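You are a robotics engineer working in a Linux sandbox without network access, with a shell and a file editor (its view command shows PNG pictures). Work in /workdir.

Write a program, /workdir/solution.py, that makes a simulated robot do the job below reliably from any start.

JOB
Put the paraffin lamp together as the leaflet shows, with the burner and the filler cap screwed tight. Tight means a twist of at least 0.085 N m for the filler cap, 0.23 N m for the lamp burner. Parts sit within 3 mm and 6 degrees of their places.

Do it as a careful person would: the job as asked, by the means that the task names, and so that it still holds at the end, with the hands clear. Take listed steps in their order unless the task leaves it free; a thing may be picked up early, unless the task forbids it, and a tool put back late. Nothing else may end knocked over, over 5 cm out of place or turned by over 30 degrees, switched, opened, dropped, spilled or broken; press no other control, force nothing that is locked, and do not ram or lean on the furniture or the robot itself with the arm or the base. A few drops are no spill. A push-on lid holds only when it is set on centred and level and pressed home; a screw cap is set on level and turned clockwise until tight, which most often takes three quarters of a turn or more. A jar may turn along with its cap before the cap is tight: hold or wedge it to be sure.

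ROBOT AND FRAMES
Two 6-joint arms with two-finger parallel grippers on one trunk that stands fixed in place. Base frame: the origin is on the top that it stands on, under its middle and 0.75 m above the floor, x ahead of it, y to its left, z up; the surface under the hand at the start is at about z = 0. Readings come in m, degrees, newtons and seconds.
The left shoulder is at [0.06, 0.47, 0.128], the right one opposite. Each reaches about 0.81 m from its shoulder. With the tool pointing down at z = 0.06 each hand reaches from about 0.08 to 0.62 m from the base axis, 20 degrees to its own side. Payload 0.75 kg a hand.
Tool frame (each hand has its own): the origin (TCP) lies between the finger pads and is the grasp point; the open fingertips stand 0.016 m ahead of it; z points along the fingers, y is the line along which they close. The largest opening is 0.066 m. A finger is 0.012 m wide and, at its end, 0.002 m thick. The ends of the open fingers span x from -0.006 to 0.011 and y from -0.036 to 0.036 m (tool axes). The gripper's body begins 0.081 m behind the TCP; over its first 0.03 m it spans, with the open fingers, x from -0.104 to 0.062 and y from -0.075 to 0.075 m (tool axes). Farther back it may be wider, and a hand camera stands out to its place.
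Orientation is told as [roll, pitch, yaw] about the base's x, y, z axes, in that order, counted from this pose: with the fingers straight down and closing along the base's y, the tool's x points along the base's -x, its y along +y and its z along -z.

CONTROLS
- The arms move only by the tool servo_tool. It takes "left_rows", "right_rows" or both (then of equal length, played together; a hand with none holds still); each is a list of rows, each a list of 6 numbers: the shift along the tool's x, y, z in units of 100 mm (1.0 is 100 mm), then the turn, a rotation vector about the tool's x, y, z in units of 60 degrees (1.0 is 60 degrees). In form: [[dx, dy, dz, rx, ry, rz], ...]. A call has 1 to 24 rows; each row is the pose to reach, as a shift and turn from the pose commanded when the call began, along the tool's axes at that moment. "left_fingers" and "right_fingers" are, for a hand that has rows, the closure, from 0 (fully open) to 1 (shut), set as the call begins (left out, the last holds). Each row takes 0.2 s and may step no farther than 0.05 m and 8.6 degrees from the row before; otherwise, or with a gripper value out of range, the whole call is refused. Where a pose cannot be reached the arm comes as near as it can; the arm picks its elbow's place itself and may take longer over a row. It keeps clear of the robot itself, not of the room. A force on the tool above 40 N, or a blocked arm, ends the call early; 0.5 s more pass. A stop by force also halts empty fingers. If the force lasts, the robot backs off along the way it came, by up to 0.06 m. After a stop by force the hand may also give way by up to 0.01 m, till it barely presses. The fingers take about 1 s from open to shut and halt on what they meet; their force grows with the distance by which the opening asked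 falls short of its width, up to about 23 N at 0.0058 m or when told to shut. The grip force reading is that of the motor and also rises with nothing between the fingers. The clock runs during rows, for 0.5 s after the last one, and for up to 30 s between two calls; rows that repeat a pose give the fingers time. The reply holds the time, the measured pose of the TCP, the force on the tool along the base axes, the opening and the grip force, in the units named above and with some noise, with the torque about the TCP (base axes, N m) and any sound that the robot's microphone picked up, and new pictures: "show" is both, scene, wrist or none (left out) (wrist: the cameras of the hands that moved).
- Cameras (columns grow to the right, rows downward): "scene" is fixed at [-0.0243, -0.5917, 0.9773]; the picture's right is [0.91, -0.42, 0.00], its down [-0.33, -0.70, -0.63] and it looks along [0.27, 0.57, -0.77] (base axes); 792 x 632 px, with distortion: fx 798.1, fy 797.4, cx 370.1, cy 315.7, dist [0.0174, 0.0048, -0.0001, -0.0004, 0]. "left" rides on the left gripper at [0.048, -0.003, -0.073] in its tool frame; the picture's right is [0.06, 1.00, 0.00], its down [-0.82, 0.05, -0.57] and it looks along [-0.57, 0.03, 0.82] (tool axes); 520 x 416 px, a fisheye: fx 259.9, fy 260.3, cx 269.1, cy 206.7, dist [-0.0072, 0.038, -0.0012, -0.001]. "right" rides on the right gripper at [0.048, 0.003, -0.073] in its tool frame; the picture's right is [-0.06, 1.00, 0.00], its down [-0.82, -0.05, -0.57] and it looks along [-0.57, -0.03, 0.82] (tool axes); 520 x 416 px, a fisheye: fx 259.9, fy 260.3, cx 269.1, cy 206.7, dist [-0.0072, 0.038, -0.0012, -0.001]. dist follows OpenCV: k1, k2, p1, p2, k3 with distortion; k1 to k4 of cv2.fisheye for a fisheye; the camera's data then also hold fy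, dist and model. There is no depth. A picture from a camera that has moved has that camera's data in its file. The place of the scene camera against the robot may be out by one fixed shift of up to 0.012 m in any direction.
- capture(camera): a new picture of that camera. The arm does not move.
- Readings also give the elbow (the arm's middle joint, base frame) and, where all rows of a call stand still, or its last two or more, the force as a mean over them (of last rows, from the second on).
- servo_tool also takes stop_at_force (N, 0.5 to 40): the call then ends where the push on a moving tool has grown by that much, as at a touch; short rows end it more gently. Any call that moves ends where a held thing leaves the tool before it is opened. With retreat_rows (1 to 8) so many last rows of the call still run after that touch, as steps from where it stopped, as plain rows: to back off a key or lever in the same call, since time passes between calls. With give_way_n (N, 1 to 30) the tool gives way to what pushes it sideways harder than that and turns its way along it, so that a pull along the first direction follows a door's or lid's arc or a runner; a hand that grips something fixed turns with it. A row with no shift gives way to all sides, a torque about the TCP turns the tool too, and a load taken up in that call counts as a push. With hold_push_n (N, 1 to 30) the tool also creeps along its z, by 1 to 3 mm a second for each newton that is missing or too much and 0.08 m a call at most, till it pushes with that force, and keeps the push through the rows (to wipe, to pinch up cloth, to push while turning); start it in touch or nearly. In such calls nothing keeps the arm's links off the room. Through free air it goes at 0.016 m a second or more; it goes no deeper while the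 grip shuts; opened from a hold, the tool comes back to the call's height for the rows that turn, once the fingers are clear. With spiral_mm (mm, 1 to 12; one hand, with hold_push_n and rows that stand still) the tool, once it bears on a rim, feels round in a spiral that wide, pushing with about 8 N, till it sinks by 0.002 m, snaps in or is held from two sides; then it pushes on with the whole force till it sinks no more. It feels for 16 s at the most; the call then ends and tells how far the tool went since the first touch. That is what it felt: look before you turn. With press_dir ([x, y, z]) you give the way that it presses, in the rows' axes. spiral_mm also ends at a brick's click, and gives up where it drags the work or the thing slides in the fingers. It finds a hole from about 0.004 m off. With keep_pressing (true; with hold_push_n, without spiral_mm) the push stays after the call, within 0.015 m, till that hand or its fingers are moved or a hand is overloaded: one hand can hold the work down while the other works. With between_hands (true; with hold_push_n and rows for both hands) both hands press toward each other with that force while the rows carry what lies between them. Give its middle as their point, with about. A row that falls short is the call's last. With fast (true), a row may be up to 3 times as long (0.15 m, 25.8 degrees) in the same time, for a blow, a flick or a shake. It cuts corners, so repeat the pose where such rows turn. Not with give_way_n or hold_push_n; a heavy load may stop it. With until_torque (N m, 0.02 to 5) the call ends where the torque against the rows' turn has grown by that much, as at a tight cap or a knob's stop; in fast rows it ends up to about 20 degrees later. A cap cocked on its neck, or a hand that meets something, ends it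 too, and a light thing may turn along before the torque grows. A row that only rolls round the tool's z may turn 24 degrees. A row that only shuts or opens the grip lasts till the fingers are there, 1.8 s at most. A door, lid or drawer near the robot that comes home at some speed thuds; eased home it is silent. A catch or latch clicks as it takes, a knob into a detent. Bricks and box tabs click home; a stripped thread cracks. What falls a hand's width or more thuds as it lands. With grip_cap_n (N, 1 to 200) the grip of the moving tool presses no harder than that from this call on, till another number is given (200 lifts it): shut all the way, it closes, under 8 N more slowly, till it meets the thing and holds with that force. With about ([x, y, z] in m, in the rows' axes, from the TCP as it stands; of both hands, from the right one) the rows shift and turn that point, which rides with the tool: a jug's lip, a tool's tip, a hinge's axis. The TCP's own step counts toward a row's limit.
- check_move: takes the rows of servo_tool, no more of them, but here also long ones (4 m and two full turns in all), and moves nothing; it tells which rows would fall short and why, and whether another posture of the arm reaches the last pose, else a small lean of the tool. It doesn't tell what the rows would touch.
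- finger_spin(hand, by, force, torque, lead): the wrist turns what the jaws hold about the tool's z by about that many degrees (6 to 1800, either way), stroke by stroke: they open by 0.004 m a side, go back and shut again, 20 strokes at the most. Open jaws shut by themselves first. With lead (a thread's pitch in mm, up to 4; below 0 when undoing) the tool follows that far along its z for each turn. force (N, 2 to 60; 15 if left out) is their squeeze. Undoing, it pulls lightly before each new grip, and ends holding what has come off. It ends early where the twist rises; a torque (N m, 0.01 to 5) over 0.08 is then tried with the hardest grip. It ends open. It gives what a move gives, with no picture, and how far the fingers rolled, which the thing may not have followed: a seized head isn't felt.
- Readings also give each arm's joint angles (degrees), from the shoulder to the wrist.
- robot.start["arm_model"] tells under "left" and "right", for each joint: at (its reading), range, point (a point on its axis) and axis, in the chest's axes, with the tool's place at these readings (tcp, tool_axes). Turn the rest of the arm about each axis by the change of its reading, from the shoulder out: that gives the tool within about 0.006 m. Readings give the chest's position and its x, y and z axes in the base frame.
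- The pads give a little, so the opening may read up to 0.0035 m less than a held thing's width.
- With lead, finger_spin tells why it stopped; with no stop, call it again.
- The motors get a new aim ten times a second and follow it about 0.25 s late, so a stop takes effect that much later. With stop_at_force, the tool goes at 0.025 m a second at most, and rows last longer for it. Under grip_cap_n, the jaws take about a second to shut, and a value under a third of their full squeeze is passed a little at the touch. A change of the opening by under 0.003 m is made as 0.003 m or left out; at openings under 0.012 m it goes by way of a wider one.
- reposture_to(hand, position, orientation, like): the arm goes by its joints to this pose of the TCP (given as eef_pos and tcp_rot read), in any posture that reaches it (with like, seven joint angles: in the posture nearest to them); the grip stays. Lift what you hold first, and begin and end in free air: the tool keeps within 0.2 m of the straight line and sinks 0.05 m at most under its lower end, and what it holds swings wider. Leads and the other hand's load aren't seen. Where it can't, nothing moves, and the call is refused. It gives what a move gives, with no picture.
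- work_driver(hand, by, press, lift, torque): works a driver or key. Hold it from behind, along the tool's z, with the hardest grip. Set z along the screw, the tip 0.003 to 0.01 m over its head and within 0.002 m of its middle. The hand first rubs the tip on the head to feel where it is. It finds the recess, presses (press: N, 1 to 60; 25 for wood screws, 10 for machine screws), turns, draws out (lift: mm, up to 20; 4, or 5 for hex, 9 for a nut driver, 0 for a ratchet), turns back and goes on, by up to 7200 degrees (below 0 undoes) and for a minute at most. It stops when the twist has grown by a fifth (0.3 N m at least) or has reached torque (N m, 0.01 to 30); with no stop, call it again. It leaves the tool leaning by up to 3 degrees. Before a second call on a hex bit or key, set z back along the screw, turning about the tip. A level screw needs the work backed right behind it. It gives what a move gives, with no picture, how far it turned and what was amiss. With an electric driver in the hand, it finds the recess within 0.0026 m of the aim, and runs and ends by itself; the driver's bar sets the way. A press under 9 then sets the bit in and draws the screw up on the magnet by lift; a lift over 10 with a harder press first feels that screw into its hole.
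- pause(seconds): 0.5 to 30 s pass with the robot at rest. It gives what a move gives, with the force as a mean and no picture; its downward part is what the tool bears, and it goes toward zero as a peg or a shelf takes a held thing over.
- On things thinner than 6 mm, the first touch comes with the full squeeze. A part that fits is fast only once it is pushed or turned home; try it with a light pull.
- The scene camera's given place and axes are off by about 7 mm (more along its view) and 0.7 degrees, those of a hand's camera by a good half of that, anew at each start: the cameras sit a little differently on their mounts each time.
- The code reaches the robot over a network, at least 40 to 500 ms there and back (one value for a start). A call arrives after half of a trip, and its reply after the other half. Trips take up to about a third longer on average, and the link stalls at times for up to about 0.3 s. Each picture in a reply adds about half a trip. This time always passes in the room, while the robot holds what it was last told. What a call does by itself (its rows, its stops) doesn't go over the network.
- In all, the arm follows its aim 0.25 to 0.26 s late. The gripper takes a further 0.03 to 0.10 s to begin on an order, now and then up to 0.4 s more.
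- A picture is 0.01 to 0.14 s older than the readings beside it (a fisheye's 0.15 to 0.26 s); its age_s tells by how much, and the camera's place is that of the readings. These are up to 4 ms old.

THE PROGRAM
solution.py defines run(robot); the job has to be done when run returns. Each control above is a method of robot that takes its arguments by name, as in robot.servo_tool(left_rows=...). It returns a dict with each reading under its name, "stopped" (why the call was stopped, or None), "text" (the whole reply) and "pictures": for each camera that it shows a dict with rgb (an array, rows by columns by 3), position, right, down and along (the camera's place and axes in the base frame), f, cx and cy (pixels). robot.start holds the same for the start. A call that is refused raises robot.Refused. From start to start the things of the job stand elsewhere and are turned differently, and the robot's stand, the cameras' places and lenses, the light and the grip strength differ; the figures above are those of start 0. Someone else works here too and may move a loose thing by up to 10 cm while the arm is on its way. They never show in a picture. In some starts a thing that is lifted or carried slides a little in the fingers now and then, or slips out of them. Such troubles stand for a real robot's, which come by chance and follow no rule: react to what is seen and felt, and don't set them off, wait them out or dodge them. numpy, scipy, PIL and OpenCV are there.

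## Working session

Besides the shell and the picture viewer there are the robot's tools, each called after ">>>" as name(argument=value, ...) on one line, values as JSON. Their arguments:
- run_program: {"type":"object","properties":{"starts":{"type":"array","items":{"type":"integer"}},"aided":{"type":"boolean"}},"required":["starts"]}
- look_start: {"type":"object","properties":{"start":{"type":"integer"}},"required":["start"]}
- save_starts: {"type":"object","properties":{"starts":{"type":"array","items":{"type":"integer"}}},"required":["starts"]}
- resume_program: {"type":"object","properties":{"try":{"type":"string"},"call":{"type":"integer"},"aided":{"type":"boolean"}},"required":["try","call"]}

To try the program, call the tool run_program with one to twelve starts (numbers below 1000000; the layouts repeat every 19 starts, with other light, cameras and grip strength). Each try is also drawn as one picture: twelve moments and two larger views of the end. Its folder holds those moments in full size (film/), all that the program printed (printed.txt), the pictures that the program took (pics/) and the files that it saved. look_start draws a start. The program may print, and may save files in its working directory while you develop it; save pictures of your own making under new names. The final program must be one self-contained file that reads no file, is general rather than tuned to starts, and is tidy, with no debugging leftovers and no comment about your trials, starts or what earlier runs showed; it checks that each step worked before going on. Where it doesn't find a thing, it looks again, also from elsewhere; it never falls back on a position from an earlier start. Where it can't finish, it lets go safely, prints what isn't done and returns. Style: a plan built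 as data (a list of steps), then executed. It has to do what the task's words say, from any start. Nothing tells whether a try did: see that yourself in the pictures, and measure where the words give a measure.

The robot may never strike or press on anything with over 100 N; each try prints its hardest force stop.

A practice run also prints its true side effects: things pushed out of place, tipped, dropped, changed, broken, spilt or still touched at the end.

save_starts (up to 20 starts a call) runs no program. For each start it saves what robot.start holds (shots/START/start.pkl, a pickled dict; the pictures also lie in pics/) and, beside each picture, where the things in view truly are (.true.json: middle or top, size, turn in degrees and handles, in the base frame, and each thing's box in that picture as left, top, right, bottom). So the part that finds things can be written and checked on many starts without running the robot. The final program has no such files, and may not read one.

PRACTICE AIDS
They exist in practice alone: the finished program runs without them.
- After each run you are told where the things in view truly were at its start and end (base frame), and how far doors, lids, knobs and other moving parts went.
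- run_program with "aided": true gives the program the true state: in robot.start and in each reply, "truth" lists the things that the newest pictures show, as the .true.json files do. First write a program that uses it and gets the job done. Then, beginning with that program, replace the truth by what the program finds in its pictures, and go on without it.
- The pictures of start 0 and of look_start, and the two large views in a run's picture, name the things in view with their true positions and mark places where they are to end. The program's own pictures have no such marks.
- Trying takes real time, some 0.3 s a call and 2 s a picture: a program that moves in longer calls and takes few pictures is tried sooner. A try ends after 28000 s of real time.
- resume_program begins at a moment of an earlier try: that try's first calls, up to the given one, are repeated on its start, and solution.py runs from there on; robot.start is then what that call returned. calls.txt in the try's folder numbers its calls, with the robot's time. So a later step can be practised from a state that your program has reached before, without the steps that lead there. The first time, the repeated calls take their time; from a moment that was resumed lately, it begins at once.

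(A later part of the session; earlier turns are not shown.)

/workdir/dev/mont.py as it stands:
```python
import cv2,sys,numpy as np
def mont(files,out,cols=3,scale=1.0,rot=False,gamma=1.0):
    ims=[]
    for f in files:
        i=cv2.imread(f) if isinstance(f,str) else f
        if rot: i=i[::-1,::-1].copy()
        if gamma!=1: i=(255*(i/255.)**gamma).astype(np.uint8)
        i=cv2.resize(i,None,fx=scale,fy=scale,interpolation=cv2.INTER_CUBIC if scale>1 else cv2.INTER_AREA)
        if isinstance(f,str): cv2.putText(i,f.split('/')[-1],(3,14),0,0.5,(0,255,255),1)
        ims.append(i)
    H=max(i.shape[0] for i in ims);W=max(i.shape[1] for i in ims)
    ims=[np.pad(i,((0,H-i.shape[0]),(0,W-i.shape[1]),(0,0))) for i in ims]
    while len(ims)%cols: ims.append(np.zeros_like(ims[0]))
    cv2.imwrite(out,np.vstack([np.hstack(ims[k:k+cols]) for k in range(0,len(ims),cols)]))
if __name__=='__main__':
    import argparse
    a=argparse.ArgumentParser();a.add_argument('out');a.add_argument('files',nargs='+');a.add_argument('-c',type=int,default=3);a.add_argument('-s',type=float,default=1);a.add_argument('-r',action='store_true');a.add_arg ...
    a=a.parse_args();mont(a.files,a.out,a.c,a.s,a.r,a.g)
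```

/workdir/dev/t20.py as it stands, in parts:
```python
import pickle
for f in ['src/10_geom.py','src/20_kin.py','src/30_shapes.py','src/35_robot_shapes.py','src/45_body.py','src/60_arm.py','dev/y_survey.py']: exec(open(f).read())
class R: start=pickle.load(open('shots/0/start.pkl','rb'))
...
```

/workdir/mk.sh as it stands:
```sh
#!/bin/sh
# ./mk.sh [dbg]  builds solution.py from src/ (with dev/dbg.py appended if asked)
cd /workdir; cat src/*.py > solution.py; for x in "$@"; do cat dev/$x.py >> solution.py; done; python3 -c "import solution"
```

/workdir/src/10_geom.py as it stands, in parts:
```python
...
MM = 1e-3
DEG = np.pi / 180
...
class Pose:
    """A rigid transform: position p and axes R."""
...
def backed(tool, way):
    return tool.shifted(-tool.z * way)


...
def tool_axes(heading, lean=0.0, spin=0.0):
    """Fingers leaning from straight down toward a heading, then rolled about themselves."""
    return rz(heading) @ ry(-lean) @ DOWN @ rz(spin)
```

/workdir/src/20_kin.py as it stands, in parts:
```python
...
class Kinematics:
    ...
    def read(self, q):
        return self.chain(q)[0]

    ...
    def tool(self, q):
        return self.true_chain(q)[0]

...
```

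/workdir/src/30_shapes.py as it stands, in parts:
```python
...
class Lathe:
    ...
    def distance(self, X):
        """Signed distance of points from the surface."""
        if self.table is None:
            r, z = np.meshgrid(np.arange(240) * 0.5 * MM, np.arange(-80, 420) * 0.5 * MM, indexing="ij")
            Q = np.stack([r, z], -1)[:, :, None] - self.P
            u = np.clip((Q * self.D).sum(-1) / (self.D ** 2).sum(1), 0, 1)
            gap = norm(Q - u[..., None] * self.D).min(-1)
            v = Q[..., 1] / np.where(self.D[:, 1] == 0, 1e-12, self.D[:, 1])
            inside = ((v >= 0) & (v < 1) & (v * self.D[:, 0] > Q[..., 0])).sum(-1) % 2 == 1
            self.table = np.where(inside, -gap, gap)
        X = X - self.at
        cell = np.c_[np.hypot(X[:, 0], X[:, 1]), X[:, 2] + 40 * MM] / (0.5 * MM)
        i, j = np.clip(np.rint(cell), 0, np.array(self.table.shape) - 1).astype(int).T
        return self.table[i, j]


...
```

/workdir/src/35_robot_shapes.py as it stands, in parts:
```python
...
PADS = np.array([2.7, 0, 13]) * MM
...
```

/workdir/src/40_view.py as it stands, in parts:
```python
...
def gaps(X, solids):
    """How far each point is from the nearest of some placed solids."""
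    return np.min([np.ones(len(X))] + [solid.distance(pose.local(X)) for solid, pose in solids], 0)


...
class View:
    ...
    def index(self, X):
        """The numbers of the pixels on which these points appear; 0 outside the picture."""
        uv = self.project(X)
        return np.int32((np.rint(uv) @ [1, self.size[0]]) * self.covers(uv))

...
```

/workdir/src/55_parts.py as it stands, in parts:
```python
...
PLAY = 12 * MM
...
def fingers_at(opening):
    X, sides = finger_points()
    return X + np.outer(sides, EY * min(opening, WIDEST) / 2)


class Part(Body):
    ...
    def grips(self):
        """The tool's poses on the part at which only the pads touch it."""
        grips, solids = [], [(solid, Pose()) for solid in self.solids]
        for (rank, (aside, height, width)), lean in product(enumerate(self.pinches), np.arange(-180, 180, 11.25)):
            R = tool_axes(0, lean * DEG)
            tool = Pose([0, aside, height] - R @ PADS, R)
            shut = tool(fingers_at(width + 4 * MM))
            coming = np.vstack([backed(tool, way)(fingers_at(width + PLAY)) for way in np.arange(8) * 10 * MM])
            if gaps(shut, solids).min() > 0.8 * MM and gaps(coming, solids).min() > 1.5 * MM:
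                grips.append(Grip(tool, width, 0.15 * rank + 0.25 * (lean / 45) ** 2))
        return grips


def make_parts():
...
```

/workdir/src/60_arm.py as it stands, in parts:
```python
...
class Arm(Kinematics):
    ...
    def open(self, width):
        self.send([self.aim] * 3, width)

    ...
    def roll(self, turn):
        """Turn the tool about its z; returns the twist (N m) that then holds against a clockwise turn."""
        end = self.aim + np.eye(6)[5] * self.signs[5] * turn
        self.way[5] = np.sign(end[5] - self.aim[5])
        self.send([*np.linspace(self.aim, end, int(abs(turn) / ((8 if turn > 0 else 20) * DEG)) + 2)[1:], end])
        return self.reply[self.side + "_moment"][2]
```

```bash
cd /workdir && cat src/80_planner.py src/90_skills.py
```

```text
# ---------------------------------------------------------------- choosing how to carry a part

Carry = namedtuple("Carry", "arm grip taking leaving site")
NO_WAY = np.inf, None
LOOK_BACK, LIFT = 90 * MM, 40 * MM


def strain(q):
    """How awkward a posture is; infinite beyond the joints' limits."""
    room = np.minimum(q - LOW, HIGH - q)
    if room.min() < 0:
        return np.inf
    return np.square(np.maximum(1 - room / (15 * DEG), 0)).sum() + 0.15 * abs(q[3]) + 0.05 * abs(q[5])


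def cheapest(options, refine):
    """The cheapest (cost, result) that `refine` makes of some options, each led by a bound on its cost."""
    best = NO_WAY
    for option in sorted(options, key=lambda option: option[0]):
        if option[0] >= best[0]:
            break
        best = min(best, refine(*option), key=lambda result: result[0])
    return best


class Site:
    """A pose at which a part is taken or left, after or before a straight lift."""

    def __init__(self, spaces, part, pose, lift):
        self.spaces, self.part, self.pose, self.lift = spaces, part, pose, lift
        self.turns = [Pose(R=rz(np.arctan2(pose.R[2, 1], pose.R[2, 0]) + turn * DEG)) for turn in range(0, 360, 15)]
        self.options, self.hold = cache(self.options), cache(self.hold)

    def ways(self, tool):
        return [tool, tool.shifted(EZ * self.lift), backed(tool, LOOK_BACK), backed(tool, 45 * MM), backed(tool, 15 * MM)]

    def options(self, arm, grip):
        """The tool's poses with this grip that the arm seems to reach, each with a bound on its cost."""
        options = []
        for turn in self.turns:
            tool = self.pose * turn * grip.tool
            cost, worst = 0.5 * (angle(tool.z, -EZ) / (45 * DEG)) ** 2, 0
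            for pose in self.ways(tool)[:3]:
                q = arm.solve_read(pose.shifted(-arm.state[6:9])) if tool.z[2] < 0.1 and worst < np.inf else None
                worst = np.inf if q is None else max(worst, strain(q - arm.state[:6]))
            if worst < np.inf:
                options.append((cost + worst, tool))
        return options

    def bound(self, arm, grip):
        return min((cost for cost, _ in self.options(arm, grip)), default=np.inf)

    def hold(self, arm, grip):
        """The cheapest of those poses that is clear of everything."""
        opening, own = grip.width + PLAY, placed([self.part.at(self.pose)])

        def refine(cost, tool):
            if self.pose is self.part.state and gaps(tool(fingers_at(opening)), own).min() < (4 if grip.width < 0.02 else 1) * MM:
                return NO_WAY
            rooms = []
            for pose in self.ways(tool):
                q = arm.solve(pose)
                if q is None:
                    return NO_WAY
                rooms.append(self.spaces[arm].clearance(q, opening))
                if rooms[-1][0] < (4 if rooms[1:] else 2) * MM:
                    return NO_WAY
            room, clutter = np.min(rooms[1:], 0)
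            return cost + 2 * max(1 - room / (14 * MM), 0) + 60 * max(5 * MM - clutter, 0), tool

        return cheapest(self.options(arm, grip), refine)


class Planner:
    """Finds the hand and the grip that bring a part to its seat, if need be by way of rests on the table."""

    DETOUR = 2.5

    def __init__(self, room, part):
        self.room, self.part = room, part
        self.spaces = {arm: room.space(arm, but=[part], beside=[]) for arm in room.arms}
        self.carry = cache(self.carry)

    def site(self, pose, lift=LIFT):
        return Site(self.spaces, self.part, pose, lift)

    def carry(self, start, end):
        def refine(_, arm, grip):
            cost, taking = start.hold(arm, grip)
            more, leaving = end.hold(arm, grip) if taking else NO_WAY
            return cost + more + grip.cost, Carry(arm, grip, taking, leaving, end)

        options = [(start.bound(arm, grip), arm, grip) for arm, grip in product(self.room.arms, self.part.grips)]
        return cheapest([(cost + end.bound(arm, grip) + grip.cost, arm, grip)
                         for cost, arm, grip in options if cost < np.inf], refine)

    def spots(self):
        """Roomy places on level ground, well apart from each other."""
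        room, part = self.room, self.part
        X, radius = grid((0.12, -0.3, 0.03), 0.02, (20, 36, 1)).reshape(-1, 3), norm(part.points - part.middle).max()
        solids = placed(room.things(room.board, part)) + [(solid, Pose()) for solid in POST]
        solids += [pair for arm in room.arms for pair in arm.solids()[-2:]]
        free = np.min([gaps(X + EZ * up, solids) for up in (0, 0.05)] + [room.clutter.distance(X)], 0) - radius
        inside = np.min(np.array([0.15, 0.37]) - np.abs(room.board.pose.local(X)[:, :2]), 1)
        merit = np.where((np.abs(inside) > radius + 10 * MM) & (free > 15 * MM),
                         np.minimum(free, 0.06) - 0.1 * norm(X[:, :2] - [0.28, 0.05]), -1)
        spots = []
        while merit.max() > -1 and len(spots) < 6:
            spots.append(X[merit.argmax()])
            merit[norm(X - spots[-1]) < 0.11] = -1
        return spots

    def rests(self, tilts):
        turns = [rz(heading * DEG) @ ry(tilt * DEG) for tilt in tilts for heading in range(0, 360, 45 if tilt else 360)]
        return [self.site(set_down(self.part, R, spot, self.room.board)) for spot in self.spots() for R in turns]

    def first_carry(self, start, seat):
        best, upright, lying = self.carry(start, seat), self.rests([0]), self.rests([t for t in self.part.tilts if t % 180][:1])
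        for detours in ([(rest,) for rest in upright], [(rest,) for rest in lying], product(lying, upright)):
            for rests in detours:
                cost = self.DETOUR * sum(2 - rest.pose.z[2] for rest in rests)
                if best[0] < cost + 2.5:
                    break
                for a, b in pairwise([start, *rests, seat]):
                    cost += self.carry(a, b)[0] if cost < best[0] else np.inf
                if cost < best[0]:
                    best = cost, self.carry(start, rests[0])[1]
        if best[0] == np.inf:
            raise Trouble(f"no hand can bring the {self.part.name} to its place")
        return best[1]

    def rest_for(self, arm, grip):
        """Where a part that is already held can be left."""
        for site in self.rests([0]) + self.rests([t for t in self.part.tilts if t]):
            if site.hold(arm, grip)[1]:
                return Carry(arm, grip, None, site.hold(arm, grip)[1], site)
        raise Trouble(f"no place to leave the {self.part.name}")


def vantage(room, arm, worker, postures, target):
    """Joint readings from which an arm sees the target from the side while the worker takes these postures."""
    space, mount = room.space(arm, beside=postures), arm.camera.state
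    blinds = [pair for q in postures[:2] for pair in worker.solids(q)]
    across = unit((target - (worker.tool(postures[1]) * worker.camera.state).p) * [1, 1, 0])
    probes = target + 15 * MM * np.vstack([np.eye(3), -np.eye(3)])

    def refine(cost, tool):
        q, eye = arm.solve(tool), tool(mount.p)
        if q is None or np.any(space.clearance(q, WIDEST) < [22 * MM, 10 * MM]):
            return NO_WAY
        rays = unit(probes - eye)
        hidden = [solid.hit(pose.local(eye), rays @ pose.R) < norm(probes - eye) for solid, pose in blinds]
        return cost + 3 * np.any(hidden, 0).mean(), q

    options = []
    for heading, lean, distance in product(np.arange(0, 360, 12) * DEG, (12, 27, 42), (0.2, 0.23, 0.27, 0.32)):
        R = tool_axes(heading, lean * DEG)
        tool = Pose(target - R @ (mount.p + mount.z * distance), R)
        q = arm.solve_read(tool)
        if q is not None:
            options.append((strain(q) / 2 + 12 * distance - lean / 60 + 1.5 * (rz(heading)[:, 0] @ across) ** 2, tool))
    return cheapest(options, refine)[1]


# ---------------------------------------------------------------- the plan

# Heights are in mm. `seat` is where the part's foot ends on the font, `stops` are the heights above the seat at
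# which it is lined up on the way down, and `rest` is how far above the seat it stays until it is screwed.
PutOn = namedtuple("PutOn", "part seat stops rest")
# `tips` is the fingertips' height above the part's foot, `press` keeps the font from turning (N), and `twist` is
# the reading at which the part is tight, with an allowance for the wrist's friction (N m).
Screw = namedtuple("Screw", "part seat tips press twist")

PLAN = [
    PutOn("filler cap", (52, 0, 109), (26, 15), 5),
    Screw("filler cap", (52, 0, 109), 2.5, 5, 0.16),
    PutOn("wick", (0, 0, 108), (72, 61, 50, 14), 0),
    PutOn("burner", (0, 0, 108), (72, 48, 37, 13), 4),
    Screw("burner", (0, 0, 108), 35.5, 12, 0.42),
    PutOn("flame spreader", (0, 0, 145), (35, 24, 13), 0),
    PutOn("shade ring", (0, 0, 142), (54, 20, 9), 0),
    PutOn("chimney", (0, 0, 142), (54, 20, 9), 0),
    PutOn("shade", (0, 0, 161), (130, 62, 14), 0),
]


class Fitter:
    """Carries out the steps of the plan."""

    def __init__(self, robot):
        self.room = Room(robot)
        self.belief, self.lamp, self.grip = self.room.belief, self.room.lamp, None

    def seat(self, step, height=0.0):
        return self.lamp.pose * Pose((step.seat + EZ * height) * MM)

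    def misfit(self, step, part, height):
        """How far the part is beside and above a height over its seat (mm), and how much it leans (degrees)."""
        pose = self.seat(step, height).inv() * part.pose
        return norm(pose.p[:2]) / MM, pose.p[2] / MM, angle(pose.z, EZ) / DEG

    def see(self, views, body, shift, turn):
        """Follow a body that may have moved a little (mm, degrees) in these pictures."""
        if body is self.lamp:
            self.belief.loosen(body, spread([shift, shift, 0.1], [0.1, 0.1, turn]))
        else:
            self.belief.loosen(body, spread(shift, turn, body.state.R @ body.middle))
        support = self.room.fit(views, body)
        if support is not None and support < 0.3:
            self.belief.loosen(body, spread([5, 5, 1] if body is self.lamp else 4, [1, 1, 5] if body is self.lamp else 6))
            support = self.room.fit(views, body)
        if not support or support < 0.3:
            raise Trouble(f"the {body.name} isn't where it should be")

    def pick(self, part, carry, lift):
        room, arm, grip = self.room, carry.arm, carry.grip
        planned = part.pose
        hold = planned.inv() * carry.taking
        room.go(arm, arm.solve(backed(carry.taking, LOOK_BACK)), grip.width + PLAY)
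        for back in (25 * MM, 0):
            view = room.view(arm)
            room.fit([view], room.board)
            room.check(view)
            self.see([view], part, 1, 0.5)
            if norm(part.pose.p - planned.p) > 15 * MM:
                raise Trouble(f"the {part.name} has moved")
            goal = backed(aligned(planned, part.pose) * hold, back)
            arm.glide(goal)
        arm.settle(goal, MM)
        arm.shut(part.squeeze)
        if not -5 * MM < arm.opening - grip.width < 3 * MM:
            raise Trouble(f"the fingers missed the {part.name}")
        seen = arm.pose.inv() * part.pose
        part.state, part.parent, arm.held, self.grip = aligned(seen, grip.tool.inv()), arm, part, grip
        self.belief.reset(part, spread(1.5, 2, PADS - part.state.p))
        arm.glide(arm.pose.shifted(EZ * lift), learn=False)
        self.see([room.view(arm)], part, 0.5, 1)

    def steer(self, arm, pose, settle=True):
        """Bring the held part onto this pose."""
        goal = aligned(arm.held.pose, pose) * arm.held.state.inv()
        arm.glide(goal, 0.3 if norm(goal.p - arm.pose.p) > 25 * MM else 0.12, learn=False)
        if settle:
            arm.settle(goal)

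    def release(self, arm):
        part = arm.held
        arm.relax()
        arm.open(self.grip.width + PLAY)
        part.state, part.parent, arm.held = part.pose, None, None
        self.belief.reset(part, spread(1.5, 2, part.state.R @ part.middle))
        arm.glide(backed(arm.pose, 15 * MM), 0.15, learn=False)
        arm.glide(backed(arm.pose, 45 * MM), 0.5)

    def leave(self, carry):
        """Set the held part down on the table."""
        room, arm, part = self.room, carry.arm, carry.arm.held
        room.go(arm, arm.solve(carry.leaving.shifted(EZ * LIFT)))
        for height in (8 * MM, -1.5 * MM):
            view = room.view(arm)
            room.fit([view], room.board)
            self.see([view], part, 0.5, 1)
            self.steer(arm, carry.site.pose.shifted(EZ * height), height > 0)
        self.release(arm)
        self.see([room.view(arm)], part, 2, 2)
        self.belief.reset(part, resting(part, room.board, 3))

    def watch(self, arm, postures, target):
        """Have the other hand look on from the side; returns the arms whose cameras see the target."""
        room, other = self.room, self.room.other(arm)
        q = vantage(room, other, arm, postures, target)
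        if q is None:
            return [arm, None]
        room.go(other, q, WIDEST)
        return [arm, other]

    def look(self, eyes, part, shift=0.5):
        views = [self.room.view(eye) for eye in eyes]
        self.see(views, self.lamp, shift, shift)
        self.see(views, part, shift, 1.5 * shift)

    def lower(self, step, arm, eyes, aside):
        """Lead the held part down onto its seat; tells whether it went in."""
        part = arm.held
        for height in step.stops:
            self.steer(arm, self.seat(step, height).shifted(aside), False)
            for _ in range(3):
                self.look(eyes, part)
                beside, above, lean = self.misfit(step, part, height)
                if above > 3.5 and height < step.stops[0]:
                    return False
                self.steer(arm, self.seat(step, height).shifted(aside))
                if beside < 2 and lean < 2.5:
                    break
        self.steer(arm, self.seat(step, step.rest - 2.5).shifted(aside), False)
        self.look(eyes, part)
        return self.sits(step, part, step.rest)

    def sits(self, step, part, height):
        beside, above, lean = self.misfit(step, part, height)
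        return beside < 2.6 and above < 2.2 and lean < 4.5

    def put_on(self, step):
        room, part = self.room, self.room.parts[step.part]
        for _ in range(4):
            for arm in room.arms:
                room.visit(arm, PARK)
            if not (part.state and self.lamp.state):
                raise Trouble(f"the {part.name} or the font is not in sight")
            view = room.view()
            room.fit([view], room.board)
            room.check(view)
            planner = Planner(room, part)
            lift = max(LIFT, self.seat(step, step.stops[0]).p[2] - part.pose.p[2] if part.pose.p[2] > 0.08 else 0)
            seat = planner.site(self.seat(step, step.rest), (step.stops[0] - step.rest) * MM)
            carry = planner.first_carry(planner.site(part.state, lift), seat)
            self.pick(part, carry, lift)
            if carry.site is seat:
                return self.insert(step, part, carry)
            self.leave(carry)
        raise Trouble(f"the {part.name} doesn't come to hand")

    def insert(self, step, part, carry):
        room, arm = self.room, carry.arm
        ways = carry.site.ways(carry.leaving)
        hover = aligned(ways[1] * part.state, self.seat(step, step.stops[0] + 5)) * part.state.inv()
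        room.go(arm, arm.solve(hover if arm.solve(hover) is not None else ways[1]))
        eyes = self.watch(arm, [arm.solve(ways[i], np.inf) for i in (1, 0, 2)], self.seat(step, step.stops[1]).p)
        self.look(eyes, part, 1.5)
        for aside in ([0, 0, 0], [0, 0, 0], [0.8, 0, 0], [-0.4, 0.7, 0], [-0.4, -0.7, 0]):
            if self.lower(step, arm, eyes, np.array(aside) * MM):
                break
            arm.glide(arm.pose.shifted(EZ * (self.seat(step, step.stops[0]).p - part.pose.p)), learn=False)
        else:
            raise Trouble(f"the {part.name} doesn't go in")
        self.release(arm)
        self.look(eyes, part)
        if not self.sits(step, part, step.rest):
            raise Trouble(f"the {part.name} doesn't sit right")
        if not step.rest:
            self.join(part)

    def join(self, part):
        """From now on the part belongs to the lamp."""
        pose = self.lamp.pose.inv() * part.pose
        self.lamp.solids = self.lamp.solids + [solid.moved(aligned(pose, Pose(pose.p))) for solid in part.solids]
        del self.room.parts[part.name]

    def stroke(self, step, part, width):
        """The arm that can turn the part farthest in one go, the tool's pose on the seat to begin with, and how far."""
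        best = 0, None, None
        for arm in self.room.arms:
            space, run = self.room.space(arm, but=[part], beside=[]), []
            for heading in np.arange(720, 0, -5) * DEG:
                hold = Pose(EZ * (step.tips + 15.5) * MM, rz(heading) @ DOWN)
                q = arm.solve(self.seat(step, 5) * hold)
                if q is None or space.clearance(q, width)[0] < 6 * MM or run and abs(q[5] - run[-1][1]) > 10 * DEG:
                    run = []
                else:
                    run.append((hold, q[5]))
                    if 5 * (len(run) - 1) > best[0] and len(run) < 52:
                        best = 5 * (len(run) - 1), arm, run[0][0]
        if best[0] < 40:
            raise Trouble(f"no hand can turn the {part.name}")
        return best[1], best[2], best[0] * DEG

    def screw(self, step):
        room, part = self.room, self.room.parts[step.part]
        width = part.pinches[0, 2]
        arm, hold, span = self.stroke(step, part, width + 10 * MM)
        room.visit(room.other(arm), PARK)
        room.go(arm, arm.solve(self.seat(step, 45) * hold), width + 10 * MM)
        self.look([arm], part, 1)
        height, turned, firm, twists = np.clip(self.misfit(step, part, 0)[1], 0, 7), 0, 0, [0, 0]
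        while min(twists[-2:]) < step.twist:
            if turned > 1700 * DEG or firm > 120 * DEG:
                raise Trouble(f"the {part.name} doesn't get tight")
            goal = self.seat(step, height) * hold
            arm.glide(goal)
            arm.settle(goal, 0.7 * MM)
            arm.shut(200)
            if abs(arm.opening - width) > 4 * MM:
                raise Trouble(f"the fingers missed the {part.name}")
            arm.press(step.press)
            done, twists = 0, [0, 0]
            while span - done > 2 * DEG and min(twists[-2:]) < step.twist:
                turn = min(span - done, (20 if twists[-1] < step.twist / 2.5 else 6 if twists[-1] < step.twist else 2) * DEG)
                twists.append(arm.roll(turn))
                done, firm = done + turn, firm + turn * (twists[-1] > 0.15)
            arm.relax()
            arm.open(width + 10 * MM)
            turned += done
            height = np.clip(((arm.pose * hold.inv()).p - self.seat(step).p)[2] / MM, 0, height)
            if min(twists[-2:]) < step.twist:
                arm.roll(-done)
        arm.glide(backed(arm.pose, 45 * MM), learn=False)
        part.state = aligned(part.state, self.seat(step, 1))
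        self.belief.reset(part, spread(1.5, 1))
        self.look(self.watch(arm, [arm.q] * 2, self.seat(step).p), part, 1.5)
        if not self.sits(step, part, 0):
            raise Trouble(f"the {part.name} is stuck before its seat")
        self.join(part)

    def let_go(self):
        """Set down what is held, and draw the hands back."""
        room = self.room
        for arm in room.arms:
            arm.sync()
            if arm.held and arm.opening > max(self.grip.width - 9.5 * MM, 0.5 * MM):
                try:
                    room.visit(room.other(arm), PARK)
                    self.leave(Planner(room, arm.held).rest_for(arm, self.grip))
                except Trouble as trouble:
                    print(trouble)
            if arm.held:
                arm.held.state, arm.held.parent, arm.held = None, None, None
            if room.clutter and room.space(arm).clearance(arm.q, arm.opening)[0] < 10 * MM:
                arm.open(min(max(arm.opening, self.grip.width if self.grip else 0) + PLAY, WIDEST))
                arm.glide(backed(arm.pose, 50 * MM), learn=False)

    def run(self):
        """Do the steps in their order, looking afresh after any trouble; returns those left undone."""
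        room, todo, troubles, lost = self.room, list(PLAN), 0, True
        for arm in room.arms:
            arm.sync()
        while todo and troubles < 6:
            step = todo[0]
            try:
                if lost:
                    self.let_go()
                    room.locate()
                    lost = False
                (self.screw if isinstance(step, Screw) else self.put_on)(step)
                todo, troubles = todo[1:], 0
            except (Trouble, room.robot.Refused) as trouble:
                print(f"{step.part}: {trouble}")
                troubles, lost = troubles + 1, True
        try:
            self.let_go()
            for arm in room.arms:
                room.visit(arm, PARK)
        except (Trouble, room.robot.Refused) as trouble:
            print(trouble)
        return todo


def run(robot):
    todo = Fitter(robot).run()
    for step in todo:
        print(f"Not done: {'screw tight' if isinstance(step, Screw) else 'put on'} the {step.part}")
    if not todo:
        print("The lamp is put together.")
```

```bash
cd /workdir && cat dev/dbg.py dev/t31.py; ls dev; ls runs | tail -5
```

```text
# ================================================================ DEBUG (not part of the final program)
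import time, pickle, os, resource
np.set_printoptions(precision=1, suppress=True, linewidth=200)
DBG = dict(n=0, t0=time.time(), truth={}, room=None, calls=0, tag='')
TRUE = {'font': 'lamp font', 'filler cap': 'filler cap', 'wick': 'round wick', 'burner': 'lamp burner', 'flame spreader': 'flame spreader', 'shade ring': 'shade ring', 'chimney': 'lamp chimney', 'shade': 'opal lamp shade', 'board': 'lamp board', 'leaflet': 'paraffin lamp leaflet'}
def say(*a): print('[%d c%d %.0fs]' % (time.time() - DBG['t0'], DBG['calls'], DBG['room'].arms[0].reply['clock'] if DBG['room'] else 0), *a, flush=True)
def _draw(im, uv, col):
    for a in uv:
        if np.isfinite(a).all() and abs(a).max() < 3000: cv2.circle(im, (int(((a[0] + .5) * 1.5 - .5) * 16), int(((a[1] + .5) * 1.5 - .5) * 16)), 9, col, -1, cv2.LINE_AA, 4)
def _over(v, bodies, others):
    im = cv2.resize(np.uint8(255 * (np.clip(v.rgb[..., ::-1] - 12, 0, 255) / 255) ** .75), None, fx=1.5, fy=1.5, interpolation=cv2.INTER_CUBIC)
    for b in bodies:
        o = Outline(v, b, others, 3)
        if len(o.X):
            o.locate(Belief()); e, w = o.nearest(1.); _draw(im, o.uv[w > .3], (0, 255, 0)); _draw(im, o.uv[w <= .3], (0, 0, 255))
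    return im[::-1, ::-1].copy() if v.fisheye else cv2.resize(im, (780, 624))
def _save(views, bodies, tag):
    os.makedirs('ov', exist_ok=True); DBG['n'] += 1
    cv2.imwrite('ov/%03d_%s.jpg' % (DBG['n'], tag.replace(' ', '_')), np.hstack([_over(v, bodies, DBG['room'].things()) for v in views]))
    return DBG['n']
def _terr(b):
    t, r = DBG['truth'].get(TRUE.get(b.name)), DBG['room']
    if not t or not b.state or 'lamp board' not in DBG['truth']: return ''
    c = b.pose(b.middle if b.name != 'font' else [0, 0, .0825])
    return 'terr %s tilt %.0f/%s' % ((c - t['centre'] - (r.board.pose.p - DBG['truth']['lamp board']['centre']) * [1, 1, 0]) * 1e3, angle(b.pose.z, EZ) / DEG, t.get('tilt'))
def _wrap(cls, name, after=None, before=None):
    f = getattr(cls, name)
    def g(self, *a, **k):
        if before: before(self, *a, **k)
        r = f(self, *a, **k)
        if after: after(self, r, *a, **k)
        return r
    setattr(cls, name, g)
class _Spy:
    def __init__(s, r): s._r = r; s.start = r.start; s.Refused = r.Refused; DBG['truth'].update({t['name']: t for t in r.start.get('truth', [])})
    def __getattr__(s, n):
        def f(**k):
            r = getattr(s._r, n)(**k); DBG['calls'] += 1
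            DBG['truth'].update({t['name']: t for t in r.get('truth') or []})
            if r.get('stopped'): say('STOPPED', n, r['stopped'])
            x = [l for l in r['text'].split('\n') if l and not l.startswith(('left_', 'right_', 'chest', 'clock', 'stopped')) and 'joints allow' not in l and n != 'capture']
            if x: say('TEXT', n, x)
            return r
        return f
_wrap(Room, '__init__', lambda s, r, *a: DBG.update(room=s))
def _fit(s, r, views, body, least=.3):
    DBG['sup'] = r
    if body.name == 'board': DBG.setdefault('bs', []).append(-1 if r is None else r)
_wrap(Room, 'fit', _fit)
def _located(s, r):
    say('LOCATED board', s.board.pose.p * 1e3, np.array(DBG.pop('bs', [])) * 10, 'mem', resource.getrusage(0).ru_maxrss // 1000)
    for b in [s.leaflet, s.lamp, *s.parts.values()]: print('    ', b.name, b.state and b.pose(b.middle) * 1e3, _terr(b))
_wrap(Room, 'locate', _located)
def _assigned(s, r, wanted):
    if len(wanted) > 1 or wanted and wanted[0].name not in ('leaflet', 'font'):
        V = list(s.tints); os.makedirs('ov', exist_ok=True); DBG['n'] += 1
        P = [cv2.resize(_over(v, s.known + [s.board], s.known), (520, 416)) for v in V]; P += [0 * P[0]] * (-len(P) % 4)
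        cv2.imwrite('ov/%03d_survey.jpg' % DBG['n'], np.vstack([np.hstack(P[i:i + 4]) for i in range(0, len(P), 4)]))
_wrap(Evidence, 'assign', _assigned)
_see = Fitter.see
def see(s, views, body, shift, turn):
    p = body.pose
    try: _see(s, views, body, shift, turn)
    finally:
        n = _save(views, [b for b in {body, s.lamp} if b.state], body.name) if body is not s.lamp or (DBG['sup'] or 0) < .3 else 0
        d = p.to(body.pose)
        say('  see', body.name, '#%d' % n, 'sup %.2f' % (DBG['sup'] or -1), 'moved', d[:3] * 1e3, '%.1f' % (angle(p.z, body.pose.z) / DEG), _terr(body))
Fitter.see = see
_wrap(Fitter, 'misfit', lambda s, r, st, p, h: say('  misfit at', h, np.array(r), s.seat(st, h).local(p.pose.p)[:2] * 1e3))
_wrap(Planner, 'first_carry', lambda s, c, a, b: say('CARRY', s.part.name, c.arm.side, 'grip z %.0f beta %.0f' % (c.grip.tool(PADS)[2] * 1e3, np.arctan2(c.grip.tool.z[0], -c.grip.tool.z[2]) / DEG), 'direct %.1f' % s.carry(a, b)[0], 'to seat' if c.site is b else 'to rest %s %s' % (c.site.pose.p * 1e3, c.site.pose.z), 'q', c.arm.solve(c.taking) / DEG, c.arm.solve(c.leaving) / DEG), lambda s, a, b: say('plan', s.part.name))
_wrap(Arm, 'shut', lambda s, r, f: say('  shut', s.side, s.opening * 1e3, s.reply[s.side + '_gripper_force']))
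_wrap(Arm, 'settle', lambda s, r, g, *a: say('  settled', s.pose.to(g)[:3] * 1e3, '%.1f' % (norm(s.pose.to(g)[3:]) / DEG)))
_wrap(Arm, 'roll', lambda s, r, t: t > 0 and print('     roll %.0f twist %.2f z %.1f' % (t / DEG, r, s.pose.p[2] * 1e3)))
_wrap(Space, 'route', lambda s, r, *a: len(r) > 1 and say('  route', s.arm.side, len(r)))
_wrap(Fitter, 'watch', lambda s, r, a, p, t: say('WATCH', r[1] and ((r[1].camera.pose.p - t) * 1e3, r[1].q / DEG), 'own', (a.camera.pose.p - t) * 1e3))
_wrap(Fitter, 'stroke', lambda s, r, *a: say('STROKE', r[0].side, r[2] / DEG))
_wrap(Fitter, 'join', lambda s, r, p: say('JOINED', p.name, DBG['truth'].get(TRUE[p.name]), DBG['truth'].get('lamp font')))
_wrap(Fitter, 'let_go', None, lambda s: say('LET GO'))
_run = run
def run(robot):
    _run(_Spy(robot)); say('END mem', resource.getrusage(0).ru_maxrss // 1000, 'cpu %.0f' % time.process_time())
from nl import *
for p in make_parts().values():
    t=time.time();g=p.grips;print(p.name,len(p.points),round(time.time()-t,1))
    for pin in p.pinches: print('  ',pin*1e3,[round(np.arctan2(x.tool.z[0],-x.tool.z[2])/DEG) for x in g if norm(x.tool(PADS)-[0,*pin[:2]])<1e-6])
class R: start=start(0)
for side in ('left','right'):
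    a=Arm(R,side,None)
    for S in SURVEYS:
        for st in S:
            q=a.solve(Pose(st.place*a.mirror,tool_axes(st.heading*a.mirror[1]*DEG,st.lean*DEG)),1);print(st,None if q is None else q/DEG)
print(len(fingers_at(.02)),[len(x) for x in body_points()])
arm1.py
base0.py
dbg.py
edge.py
fitkin.py
kin.py
lib.py
mont.py
nl.py
plot.py
sf.py
sf2.py
shapefit.py
shapes_try.py
t1.py
t10.py
t11.py
t12.py
t13.py
t14.py
t2.py
t20.py
t21.py
t22.py
t23.py
t24.py
t25.py
t26.py
t27.py
t28.py
t29.py
t3.py
t30.py
t31.py
t4.py
t5.py
t6.py
t7.py
t8.py
t9.py
tags.py
vis0.py
x1.py
x2.py
x3.py
x_arm.py
x_cal0.py
x_com.py
y_survey.py
018_start14
018_start15
018_start16
018_start17
018_start18
```

View /workdir/start0/pics/000_scene.png

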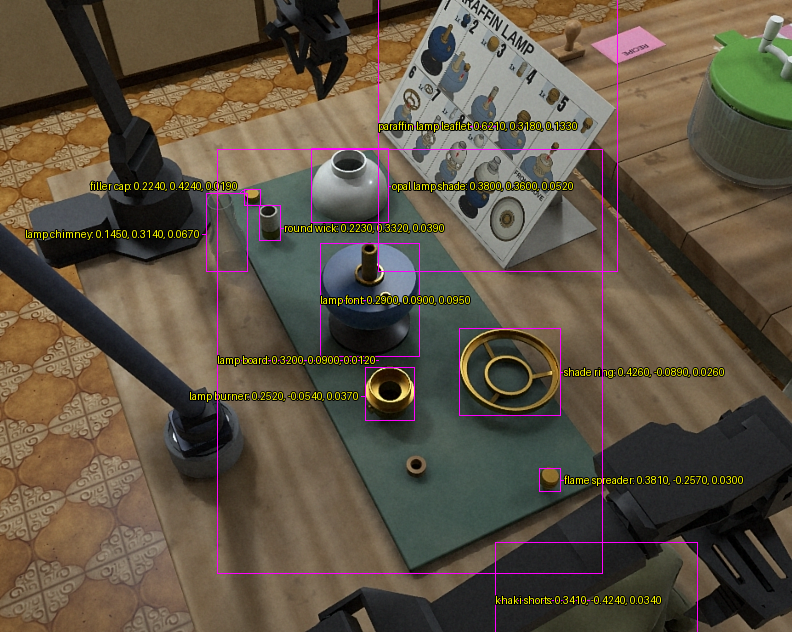

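```bash
cd /workdir && python3 - <<'E'
import re
s=open('src/55_parts.py').read()
s=s.replace("grips, solids = [], [(solid, Pose()) for solid in self.solids]","grips, solids = [], [(solid, Pose()) for solid in self.solids if isinstance(solid, Lathe)]")
s=s.replace("shut = tool(fingers_at(width + 4 * MM))","shut = tool(fingers_at(width + (4 + 2 * bool(aside)) * MM))")
open('src/55_parts.py','w').write(s)
E
./mk.sh dbg; cat dev/nl.py | head -40; python3 dev/t31.py
```

```text
import glob,json,pickle,time,sys
for f in sorted(glob.glob('/workdir/src/*.py')): exec(compile(open(f).read(),f,'exec'))
from mont import mont
def draw(im,uv,col=(255,0,0),sc=1,r=1):
    for a in np.reshape(uv,(-1,2)):
        if np.isfinite(a).all() and abs(a).max()<3000: cv2.circle(im,(int(((a[0]+.5)*sc-.5)*16),int(((a[1]+.5)*sc-.5)*16)),int(r*16),col,-1,cv2.LINE_AA,4)
np.set_printoptions(precision=2,suppress=True,linewidth=200)
def start(s): return pickle.load(open(f'/workdir/shots/{s}/start.pkl','rb'))
def survey_log(s): return pickle.load(open(glob.glob(f'/workdir/runs/01[78]_start{s}')[0]+'/log.pkl','rb'))
def overlay(v,bodies,sc=1,screens=False,g=.75):
    im=cv2.resize(np.uint8(255*(np.clip(v.rgb[...,::-1]-12,0,255)/255)**g),None,fx=sc,fy=sc,interpolation=cv2.INTER_CUBIC)
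    for b in bodies:
        o=Outline(v,b,bodies,3)
        if len(o.X):
            o.locate(Belief());e,w=o.nearest(1.)
            draw(im,o.uv[w>.3],(0,255,0),sc,.55);draw(im,o.uv[w<=.3],(0,0,255),sc,.55)
    if screens:
        for s,p in v.screens:
            X,_=s.edges(p.local(v.camera.pose.p),.004)
            if len(X): draw(im,v.project(p(X)),(255,255,0),sc,.6)
    return im[::-1,::-1].copy() if v.fisheye else im
filler cap 206 0.1
   [ 0.   5.5 24.4] [-180, -169, -158, -146, -135, -124, -112, -101, -90, -79, -68, -56, -45, -34, -23, -11, 0, 11, 23, 34, 45, 56, 68, 79, 90, 101, 112, 124, 135, 146, 158, 169]
   [ 0.   8.  24.4] [-180, -169, -158, -146, -135, -124, -112, -101, -90, -79, -68, -56, -45, -34, -23, -11, 0, 11, 23, 34, 45, 56, 68, 79, 90, 101, 112, 124, 135, 146, 158, 169]
wick 738 0.1
   [ 0.  40.  29.8] [-180, -169, -158, -146, -135, -124, -112, -101, -90, -79, -68, -56, -45, -34, -23, -11, 0, 11, 23, 34, 45, 56, 68, 79, 90, 101, 112, 124, 135, 146, 158, 169]
   [ 0.  27.  29.8] [-180, -169, -158, -146, -135, -124, -112, -101, -90, -79, -68, -56, -45, -34, -23, -11, 0, 11, 23, 34, 45, 56, 68, 79, 90, 101, 112, 124, 135, 146, 158, 169]
burner 1155 0.2
   [ 0.  39.5 57.6] [-23, -11, 0, 11, 23]
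   [ 0.  42.5 57.6] [-90, -79, -68, -56, -45, -34, -23, -11, 0, 11, 23, 34, 45, 56, 68, 79, 90]
   [ 0.  14.  50.6] [-180, -169, -158, -146, -135, -124, -112, -101, -90, -79, -68, 79, 90, 101, 112, 124, 135, 146, 158, 169]
flame spreader 209 0.1
   [ 0. 26. 24.] [-180, -169, -158, -146, -135, -124, -112, -101, -90, -79, -68, -56, -45, -34, -23, -11, 0, 11, 23, 34, 45, 56, 68, 79, 90, 101, 112, 124, 135, 146, 158, 169]
shade ring 1115 0.1
   [66.2 14.  10. ] [-180, -169, -158, -146, -124, -112, -45, -34, -11, 0, 11, 124, 146, 158, 169]
   [-66.2  14.   10. ] [-180, -169, -158, -146, -124, -112, -45, -34, -11, 0, 11, 124, 146, 158, 169]
chimney 790 0.2
   [  0.  112.   39.2] [-135, -124, -112, -101, -90, -79, -68, -56, -45, -34, -23, -11, 0, 11, 23, 34, 45, 56, 68, 79, 90, 101, 112, 124, 135, 146]
   [ 0.  88.  39.2] [-124, -112, -101, -90, -79, -68, -56, -45, -34, -23, -11, 0, 11, 23, 34, 45, 56, 68, 79, 90, 101, 112, 124, 135]
   [ 0. 44. 57.] [-180, -169, -158, -146, -135, -124, -112, -101, -90, -79, -68, -56, -45, -34, -23, -11, 0, 11, 23, 34, 45, 56, 68, 79, 90, 101, 112, 124, 135, 146, 158, 169]
   [ 0.  8. 50.] [-180, -169, -158, -146, -135, -124, -112, -101, -90, -79, -68, -56, -45, -34, -23, -11, 0, 11, 23, 34, 45, 56, 68, 79, 90, 101, 112, 124, 135, 146, 158, 169]
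shade 1113 0.1
   [ 0.  70.  59.6] [-79, -68, -56, -45, -34, -23, -11, 0, 11, 23, 34, 45, 56, 68, 79]
   [ 0.  72.5 59.6] [-79, -68, -56, -45, -34, -23, -11, 0, 11, 23, 34, 45, 56, 68, 79, 90]
Station(place=(0.26, 0.5, 0.31), heading=0, lean=0) [ -8.53 -27.29 100.28  -0.   107.02  -8.53]
Station(place=(0.13, 0.21, 0.28), heading=0, lean=-13) [ 66.15 -13.65  95.79  12.19 102.9   68.36]
Station(place=(0.3, 0.21, 0.29), heading=0, lean=-4) [ 45.68   2.05  75.73   2.96 105.    46.37]
Station(place=(0.42, 0.2, 0.3), heading=0, lean=6) [ 38.53  18.72  50.67  -3.88 105.87  37.31]
Station(place=(0.33, 0.36, 0.3), heading=-100, lean=5) [ 18.78 -12.06  89.53   5.05 101.73 -80.15]
Station(place=(0.17, 0.12, 0.31), heading=-35, lean=10) [76.12 -1.8  76.94 -6.61 97.25 39.84]
Station(place=(0.4, 0.25, 0.3), heading=-40, lean=15) [31.87  0.26 77.2   2.1  87.69 -7.94]
Station(place=(0.22, 0.2, 0.28), heading=70, lean=0) [ 59.35  -7.96  89.07  -0.    98.89 129.35]
Station(place=(0.26, 0.5, 0.31), heading=0, lean=0) [ -8.53 -27.29 100.28   0.   107.02  -8.53]
Station(place=(0.13, 0.21, 0.28), heading=0, lean=-13) [ 66.15 -13.65  95.79  12.19 102.9   68.36]
Station(place=(0.3, 0.21, 0.29), heading=0, lean=-4) [ 45.68   2.05  75.73   2.96 105.    46.37]
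Station(place=(0.42, 0.2, 0.3), heading=0, lean=6) [ 38.53  18.72  50.67  -3.88 105.87  37.31]
Station(place=(0.33, 0.36, 0.3), heading=-100, lean=5) [ 18.78 -12.06  89.53   5.05 101.73 -80.15]
Station(place=(0.17, 0.12, 0.31), heading=-35, lean=10) [76.12 -1.8  76.94 -6.61 97.25 39.84]
Station(place=(0.4, 0.25, 0.3), heading=-40, lean=15) [31.87  0.26 77.2   2.1  87.69 -7.94]
Station(place=(0.22, 0.2, 0.28), heading=70, lean=0) [ 59.35  -7.96  89.07   0.    98.89 129.35]
418 [436, 174]
```

```bash
cd /workdir && cat > dev/t32.py <<'E'
from nl import *
p=make_parts()['shade ring']
solids=[(s,Pose()) for s in p.solids if isinstance(s,Lathe)]
aside,height,width=p.pinches[0]
for lean in np.arange(-56.25,60,11.25):
    R = tool_axes(0, lean * DEG)
    tool = Pose([0, aside, height] - R @ PADS, R)
    shut = tool(fingers_at(width + 6 * MM))
    coming = np.vstack([backed(tool, way)(fingers_at(width + PLAY)) for way in np.arange(8) * 10 * MM])
    g,h=gaps(shut,solids),gaps(coming,solids)
    print(lean,g.min()*1e3,shut[g.argmin()]*1e3,h.min()*1e3,coming[h.argmin()]*1e3)
E
python3 dev/t32.py
```

```text
-56.25 -1.1999999999999926 [56.32 41.98 21.73] -6.700000000000005 [29.14 46.15 19.  ]
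-45.0 1.5000000000000013 [27.43 55.23 20.64] 2.662705391138871 [27.43 52.23 20.64]
-33.75 3.2000000000000015 [ 9.03 57.2  16.69] 5.200000000000003 [ 8.07 55.2  17.62]
-22.5 -7.7000000000000055 [-4.32 53.29 18.84] -10.700000000000001 [-4.32 50.29 18.84]
-11.25 3.299999999999997 [ 0.72 74.7  16.28] 5.894064811316555 [ 6.07 55.2  20.44]
0.0 3.2000000000000015 [ 5.75 57.7  16.38] 6.200000000000004 [ 5.75 54.7  16.38]
11.25 3.2000000000000015 [ 5.18 57.7  17.45] 5.894064811316555 [-6.07 55.2  20.44]
22.5 -5.700000000000004 [-9.66 54.9  18.81] -8.200000000000006 [-9.66 51.9  18.81]
33.75 -3.2000000000000015 [ 3.46 57.7  19.17] -6.200000000000004 [ 3.46 54.7  19.17]
45.0 2.662705391138871 [-19.97  55.28  20.58] -9.2 [-13.2   50.29  18.93]
56.25 0.20000000000000573 [-25.95  55.23  18.53] 0.5830951894845278 [-51.32  45.68  28.42]
```

```bash
cd /workdir && python3 - <<'E'
s=open('src/30_shapes.py').read()
old=s[s.index("            v = Q[..., 1] / np.where(self.D[:, 1] == 0"):s.index("            self.table = np.where(inside")]
new="""            above = Q[..., 1] > 1e-7
            crosses = above != np.roll(above, -1, -1)
            inside = (crosses & (Q[..., 1] * self.D[:, 0] / (self.D[:, 1] + 1e-12) > Q[..., 0])).sum(-1) % 2 == 1
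"""
s=s.replace(old,new)
open('src/30_shapes.py','w').write(s)
s=open('src/55_parts.py').read()
s=s.replace("(4 + 2 * bool(aside)) * MM","4 * MM")
open('src/55_parts.py','w').write(s)
E
./mk.sh dbg; python3 dev/t31.py | head -24 | cut -c1-200
```

```text
filler cap 206 0.2
   [ 0.   5.5 24.4] [-180, -169, -158, -146, -135, -124, -112, -101, -90, -79, -68, -56, -45, -34, -23, -11, 0, 11, 23, 34, 45, 56, 68, 79, 90, 101, 112, 124, 135, 146, 158, 169]
   [ 0.   8.  24.4] [-180, -169, -158, -146, -135, -124, -112, -101, -90, -79, -68, -56, -45, -34, -23, -11, 0, 11, 23, 34, 45, 56, 68, 79, 90, 101, 112, 124, 135, 146, 158, 169]
wick 738 0.1
   [ 0.  40.  29.8] [-180, -169, -158, -146, -135, -124, -112, -101, -90, -79, -68, -56, -45, -34, -23, -11, 0, 11, 23, 34, 45, 56, 68, 79, 90, 101, 112, 124, 135, 146, 158, 169]
   [ 0.  27.  29.8] [-180, -169, -158, -146, -135, -124, -112, -101, -90, -79, -68, -56, -45, -34, -23, -11, 0, 11, 23, 34, 45, 56, 68, 79, 90, 101, 112, 124, 135, 146, 158, 169]
burner 1155 0.2
   [ 0.  39.5 57.6] [-23, -11, 0, 11, 23]
   [ 0.  42.5 57.6] [-90, -79, -68, -56, -45, -34, -23, -11, 0, 11, 23, 34, 45, 56, 68, 79, 90]
   [ 0.  14.  50.6] [-180, -169, -158, -146, -135, -124, -112, -101, -90, -79, -68, 79, 90, 101, 112, 124, 135, 146, 158, 169]
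flame spreader 209 0.1
   [ 0. 26. 24.] [-180, -169, -158, -146, -135, -124, -112, -101, -90, -79, -68, -56, -45, -34, -23, -11, 0, 11, 23, 34, 45, 56, 68, 79, 90, 101, 112, 124, 135, 146, 158, 169]
shade ring 1115 0.1
   [66.2 14.  10. ] [-180, -169, -158, -146, -135, -124, -112, -45, -34, -23, -11, 0, 11, 23, 34, 45, 124, 135, 146, 158, 169]
   [-66.2  14.   10. ] [-180, -169, -158, -146, -135, -124, -112, -45, -34, -23, -11, 0, 11, 23, 34, 45, 124, 135, 146, 158, 169]
chimney 790 0.2
   [  0.  112.   39.2] [-135, -124, -112, -101, -90, -79, -68, -56, -45, -34, -23, -11, 0, 11, 23, 34, 45, 56, 68, 79, 90, 101, 112, 124, 135, 146]
   [ 0.  88.  39.2] [-124, -112, -101, -90, -79, -68, -56, -45, -34, -23, -11, 0, 11, 23, 34, 45, 56, 68, 79, 90, 101, 112, 124, 135]
   [ 0. 44. 57.] [-180, -169, -158, -146, -135, -124, -112, -101, -90, -79, -68, -56, -45, -34, -23, -11, 0, 11, 23, 34, 45, 56, 68, 79, 90, 101, 112, 124, 135, 146, 158, 169]
   [ 0.  8. 50.] [-180, -169, -158, -146, -135, -124, -112, -101, -90, -79, -68, -56, -45, -34, -23, -11, 0, 11, 23, 34, 45, 56, 68, 79, 90, 101, 112, 124, 135, 146, 158, 169]
shade 1113 0.1
   [ 0.  70.  59.6] [-79, -68, -56, -45, -34, -23, -11, 0, 11, 23, 34, 45, 56, 68, 79]
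   [ 0.  72.5 59.6] [-79, -68, -56, -45, -34, -23, -11, 0, 11, 23, 34, 45, 56, 68, 79, 90]
Station(place=(0.26, 0.5, 0.31), heading=0, lean=0) [ -8.53 -27.29 100.28  -0.   107.02  -8.53]
```

>>> run_program(starts=[0], aided=true)

```text
start 0: the program crashed; ended at 555 s after 245 calls; force stops 0; side effects: none; picture: runs/019_start0/film.png
truly, at the start (base frame, m): round wick middle [0.223, 0.332, 0.039], turned 4.0 degrees; flame spreader middle [0.381, -0.257, 0.03], turned 115.0 degrees; shade ring middle [0.426, -0.089, 0.026], turned 64.0 degrees; lamp chimney middle [0.145, 0.314, 0.067], turned -162.0 degrees; opal lamp shade middle [0.38, 0.36, 0.052], turned -90.0 degrees; filler cap middle [0.224, 0.424, 0.019], turned 106.0 degrees; lamp burner middle [0.252, -0.054, 0.037], turned -79.0 degrees; khaki shorts middle [0.341, -0.424, 0.034], its own corners (two of the hem, then the upper outer ends) [[0.351, -0.378, 0.001], [0.222, -0.387, 0.001], [0.223, -0.491, 0.006], [0.371, -0.517, 0.002]], the middle of its top edge [0.265, -0.444, 0.001], 18% lying open; lamp font middle [0.29, 0.09, 0.095], turned -90.0 degrees; lamp board middle [0.32, 0.09, 0.012], turned -90.0 degrees; paraffin lamp leaflet middle [0.621, 0.318, 0.133], turned -87.0 degrees
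truly, at the end (base frame, m): round wick middle [0.223, 0.332, 0.039], turned 4.0 degrees; flame spreader middle [0.381, -0.257, 0.03], turned 115.0 degrees; shade ring middle [0.426, -0.089, 0.026], turned 64.0 degrees; lamp chimney middle [0.145, 0.314, 0.067], turned -162.0 degrees; opal lamp shade middle [0.38, 0.36, 0.052], turned -90.0 degrees; filler cap middle [0.29, 0.038, 0.128], turned 57.0 degrees; lamp burner middle [0.252, -0.054, 0.037], turned -79.0 degrees; khaki shorts middle [0.341, -0.424, 0.034], its own corners (two of the hem, then the upper outer ends) [[0.351, -0.378, 0.001], [0.222, -0.387, 0.001], [0.223, -0.491, 0.006], [0.371, -0.517, 0.002]], the middle of its top edge [0.265, -0.444, 0.001], 18% lying open
twist 0.04 z 143.9
[226 c174 392s]   settled [-0.5 -0.1 -0. ] 0.1
[227 c175 394s]   shut left 23.8 22.5
     roll 20 twist 0.06 z 144.1
     roll 20 twist 0.03 z 143.9
     roll 20 twist 0.05 z 143.9
     roll 20 twist 0.02 z 143.8
     roll 10 twist 0.06 z 143.8
[236 c185 408s]   settled [ 0.5 -0.3 -0.3] 0.3
[238 c186 411s]   shut left 23.8 22.9
     roll 20 twist 0.04 z 143.9
     roll 20 twist 0.08 z 143.8
     roll 6 twist 0.01 z 143.8
     roll 20 twist 0.04 z 143.7
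     roll 20 twist 0.04 z 143.5
     roll 4 twist 0.00 z 143.5
[248 c197 426s]   settled [-0.4 -0.2  0.3] 0.1
[249 c198 428s]   shut left 23.8 23.0
     roll 20 twist 0.07 z 142.6
     roll 6 twist 0.02 z 142.6
     roll 20 twist 0.05 z 142.5
     roll 20 twist 0.04 z 142.7
     roll 20 twist 0.15 z 142.5
     roll 4 twist 0.18 z 142.5
[260 c211 445s]   settled [-0.2 -0.6  0.3] 0.2
[261 c212 448s]   shut left 23.8 23.1
     roll 20 twist 0.17 z 141.0
     roll 2 twist 0.16 z 140.8
filler cap: no free way for the right arm
[272 c218 458s] LET GO
[274 c220 465s]   route left 3
Traceback (most recent call last):
  File "solution.py", line 1960, in run
    _run(_Spy(robot)); say('END mem', resource.getrusage(0).ru_maxrss // 1000, 'cpu %.0f' % time.process_time())
    ~~~~^^^^^^^^^^^^^
  File "solution.py", line 1873, in run
    todo = Fitter(robot).run()
  File "solution.py", line 1856, in run
    room.locate()
    ~~~~~~~~~~~^^
  File "solution.py", line 1909, in g
    r = f(self, *a, **k)
  File "solution.py", line 1403, in locate
    views += self.survey(stations)
             ~~~~~~~~~~~^^^^^^^^^^
  File "solution.py", line 1379, in survey
    self.fit(views, self.board)
    ~~~~~~~~^^^^^^^^^^^^^^^^^^^
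  File "solution.py", line 1909, in g
    r = f(self, *a, **k)
  File "solution.py", line 1370, in fit
    return self.belief.fit(views, body, self.things(), least)
           ~~~~~~~~~~~~~~~^^^^^^^^^^^^^^^^^^^^^^^^^^^^^^^^^^^
  File "solution.py", line 766, in fit
    self.move(root @ z)
    ~~~~~~~~~^^^^^^^^^^
  File "solution.py", line 731, in move
    item.nudge(step[slot])
    ~~~~~~~~~~^^^^^^^^^^^^
  File "solution.py", line 479, in nudge
    self.state = self.state.nudged(step)
                 ^^^^^^^^^^^^^^^^^
AttributeError: 'NoneType' object has no attribute 'nudged'
```

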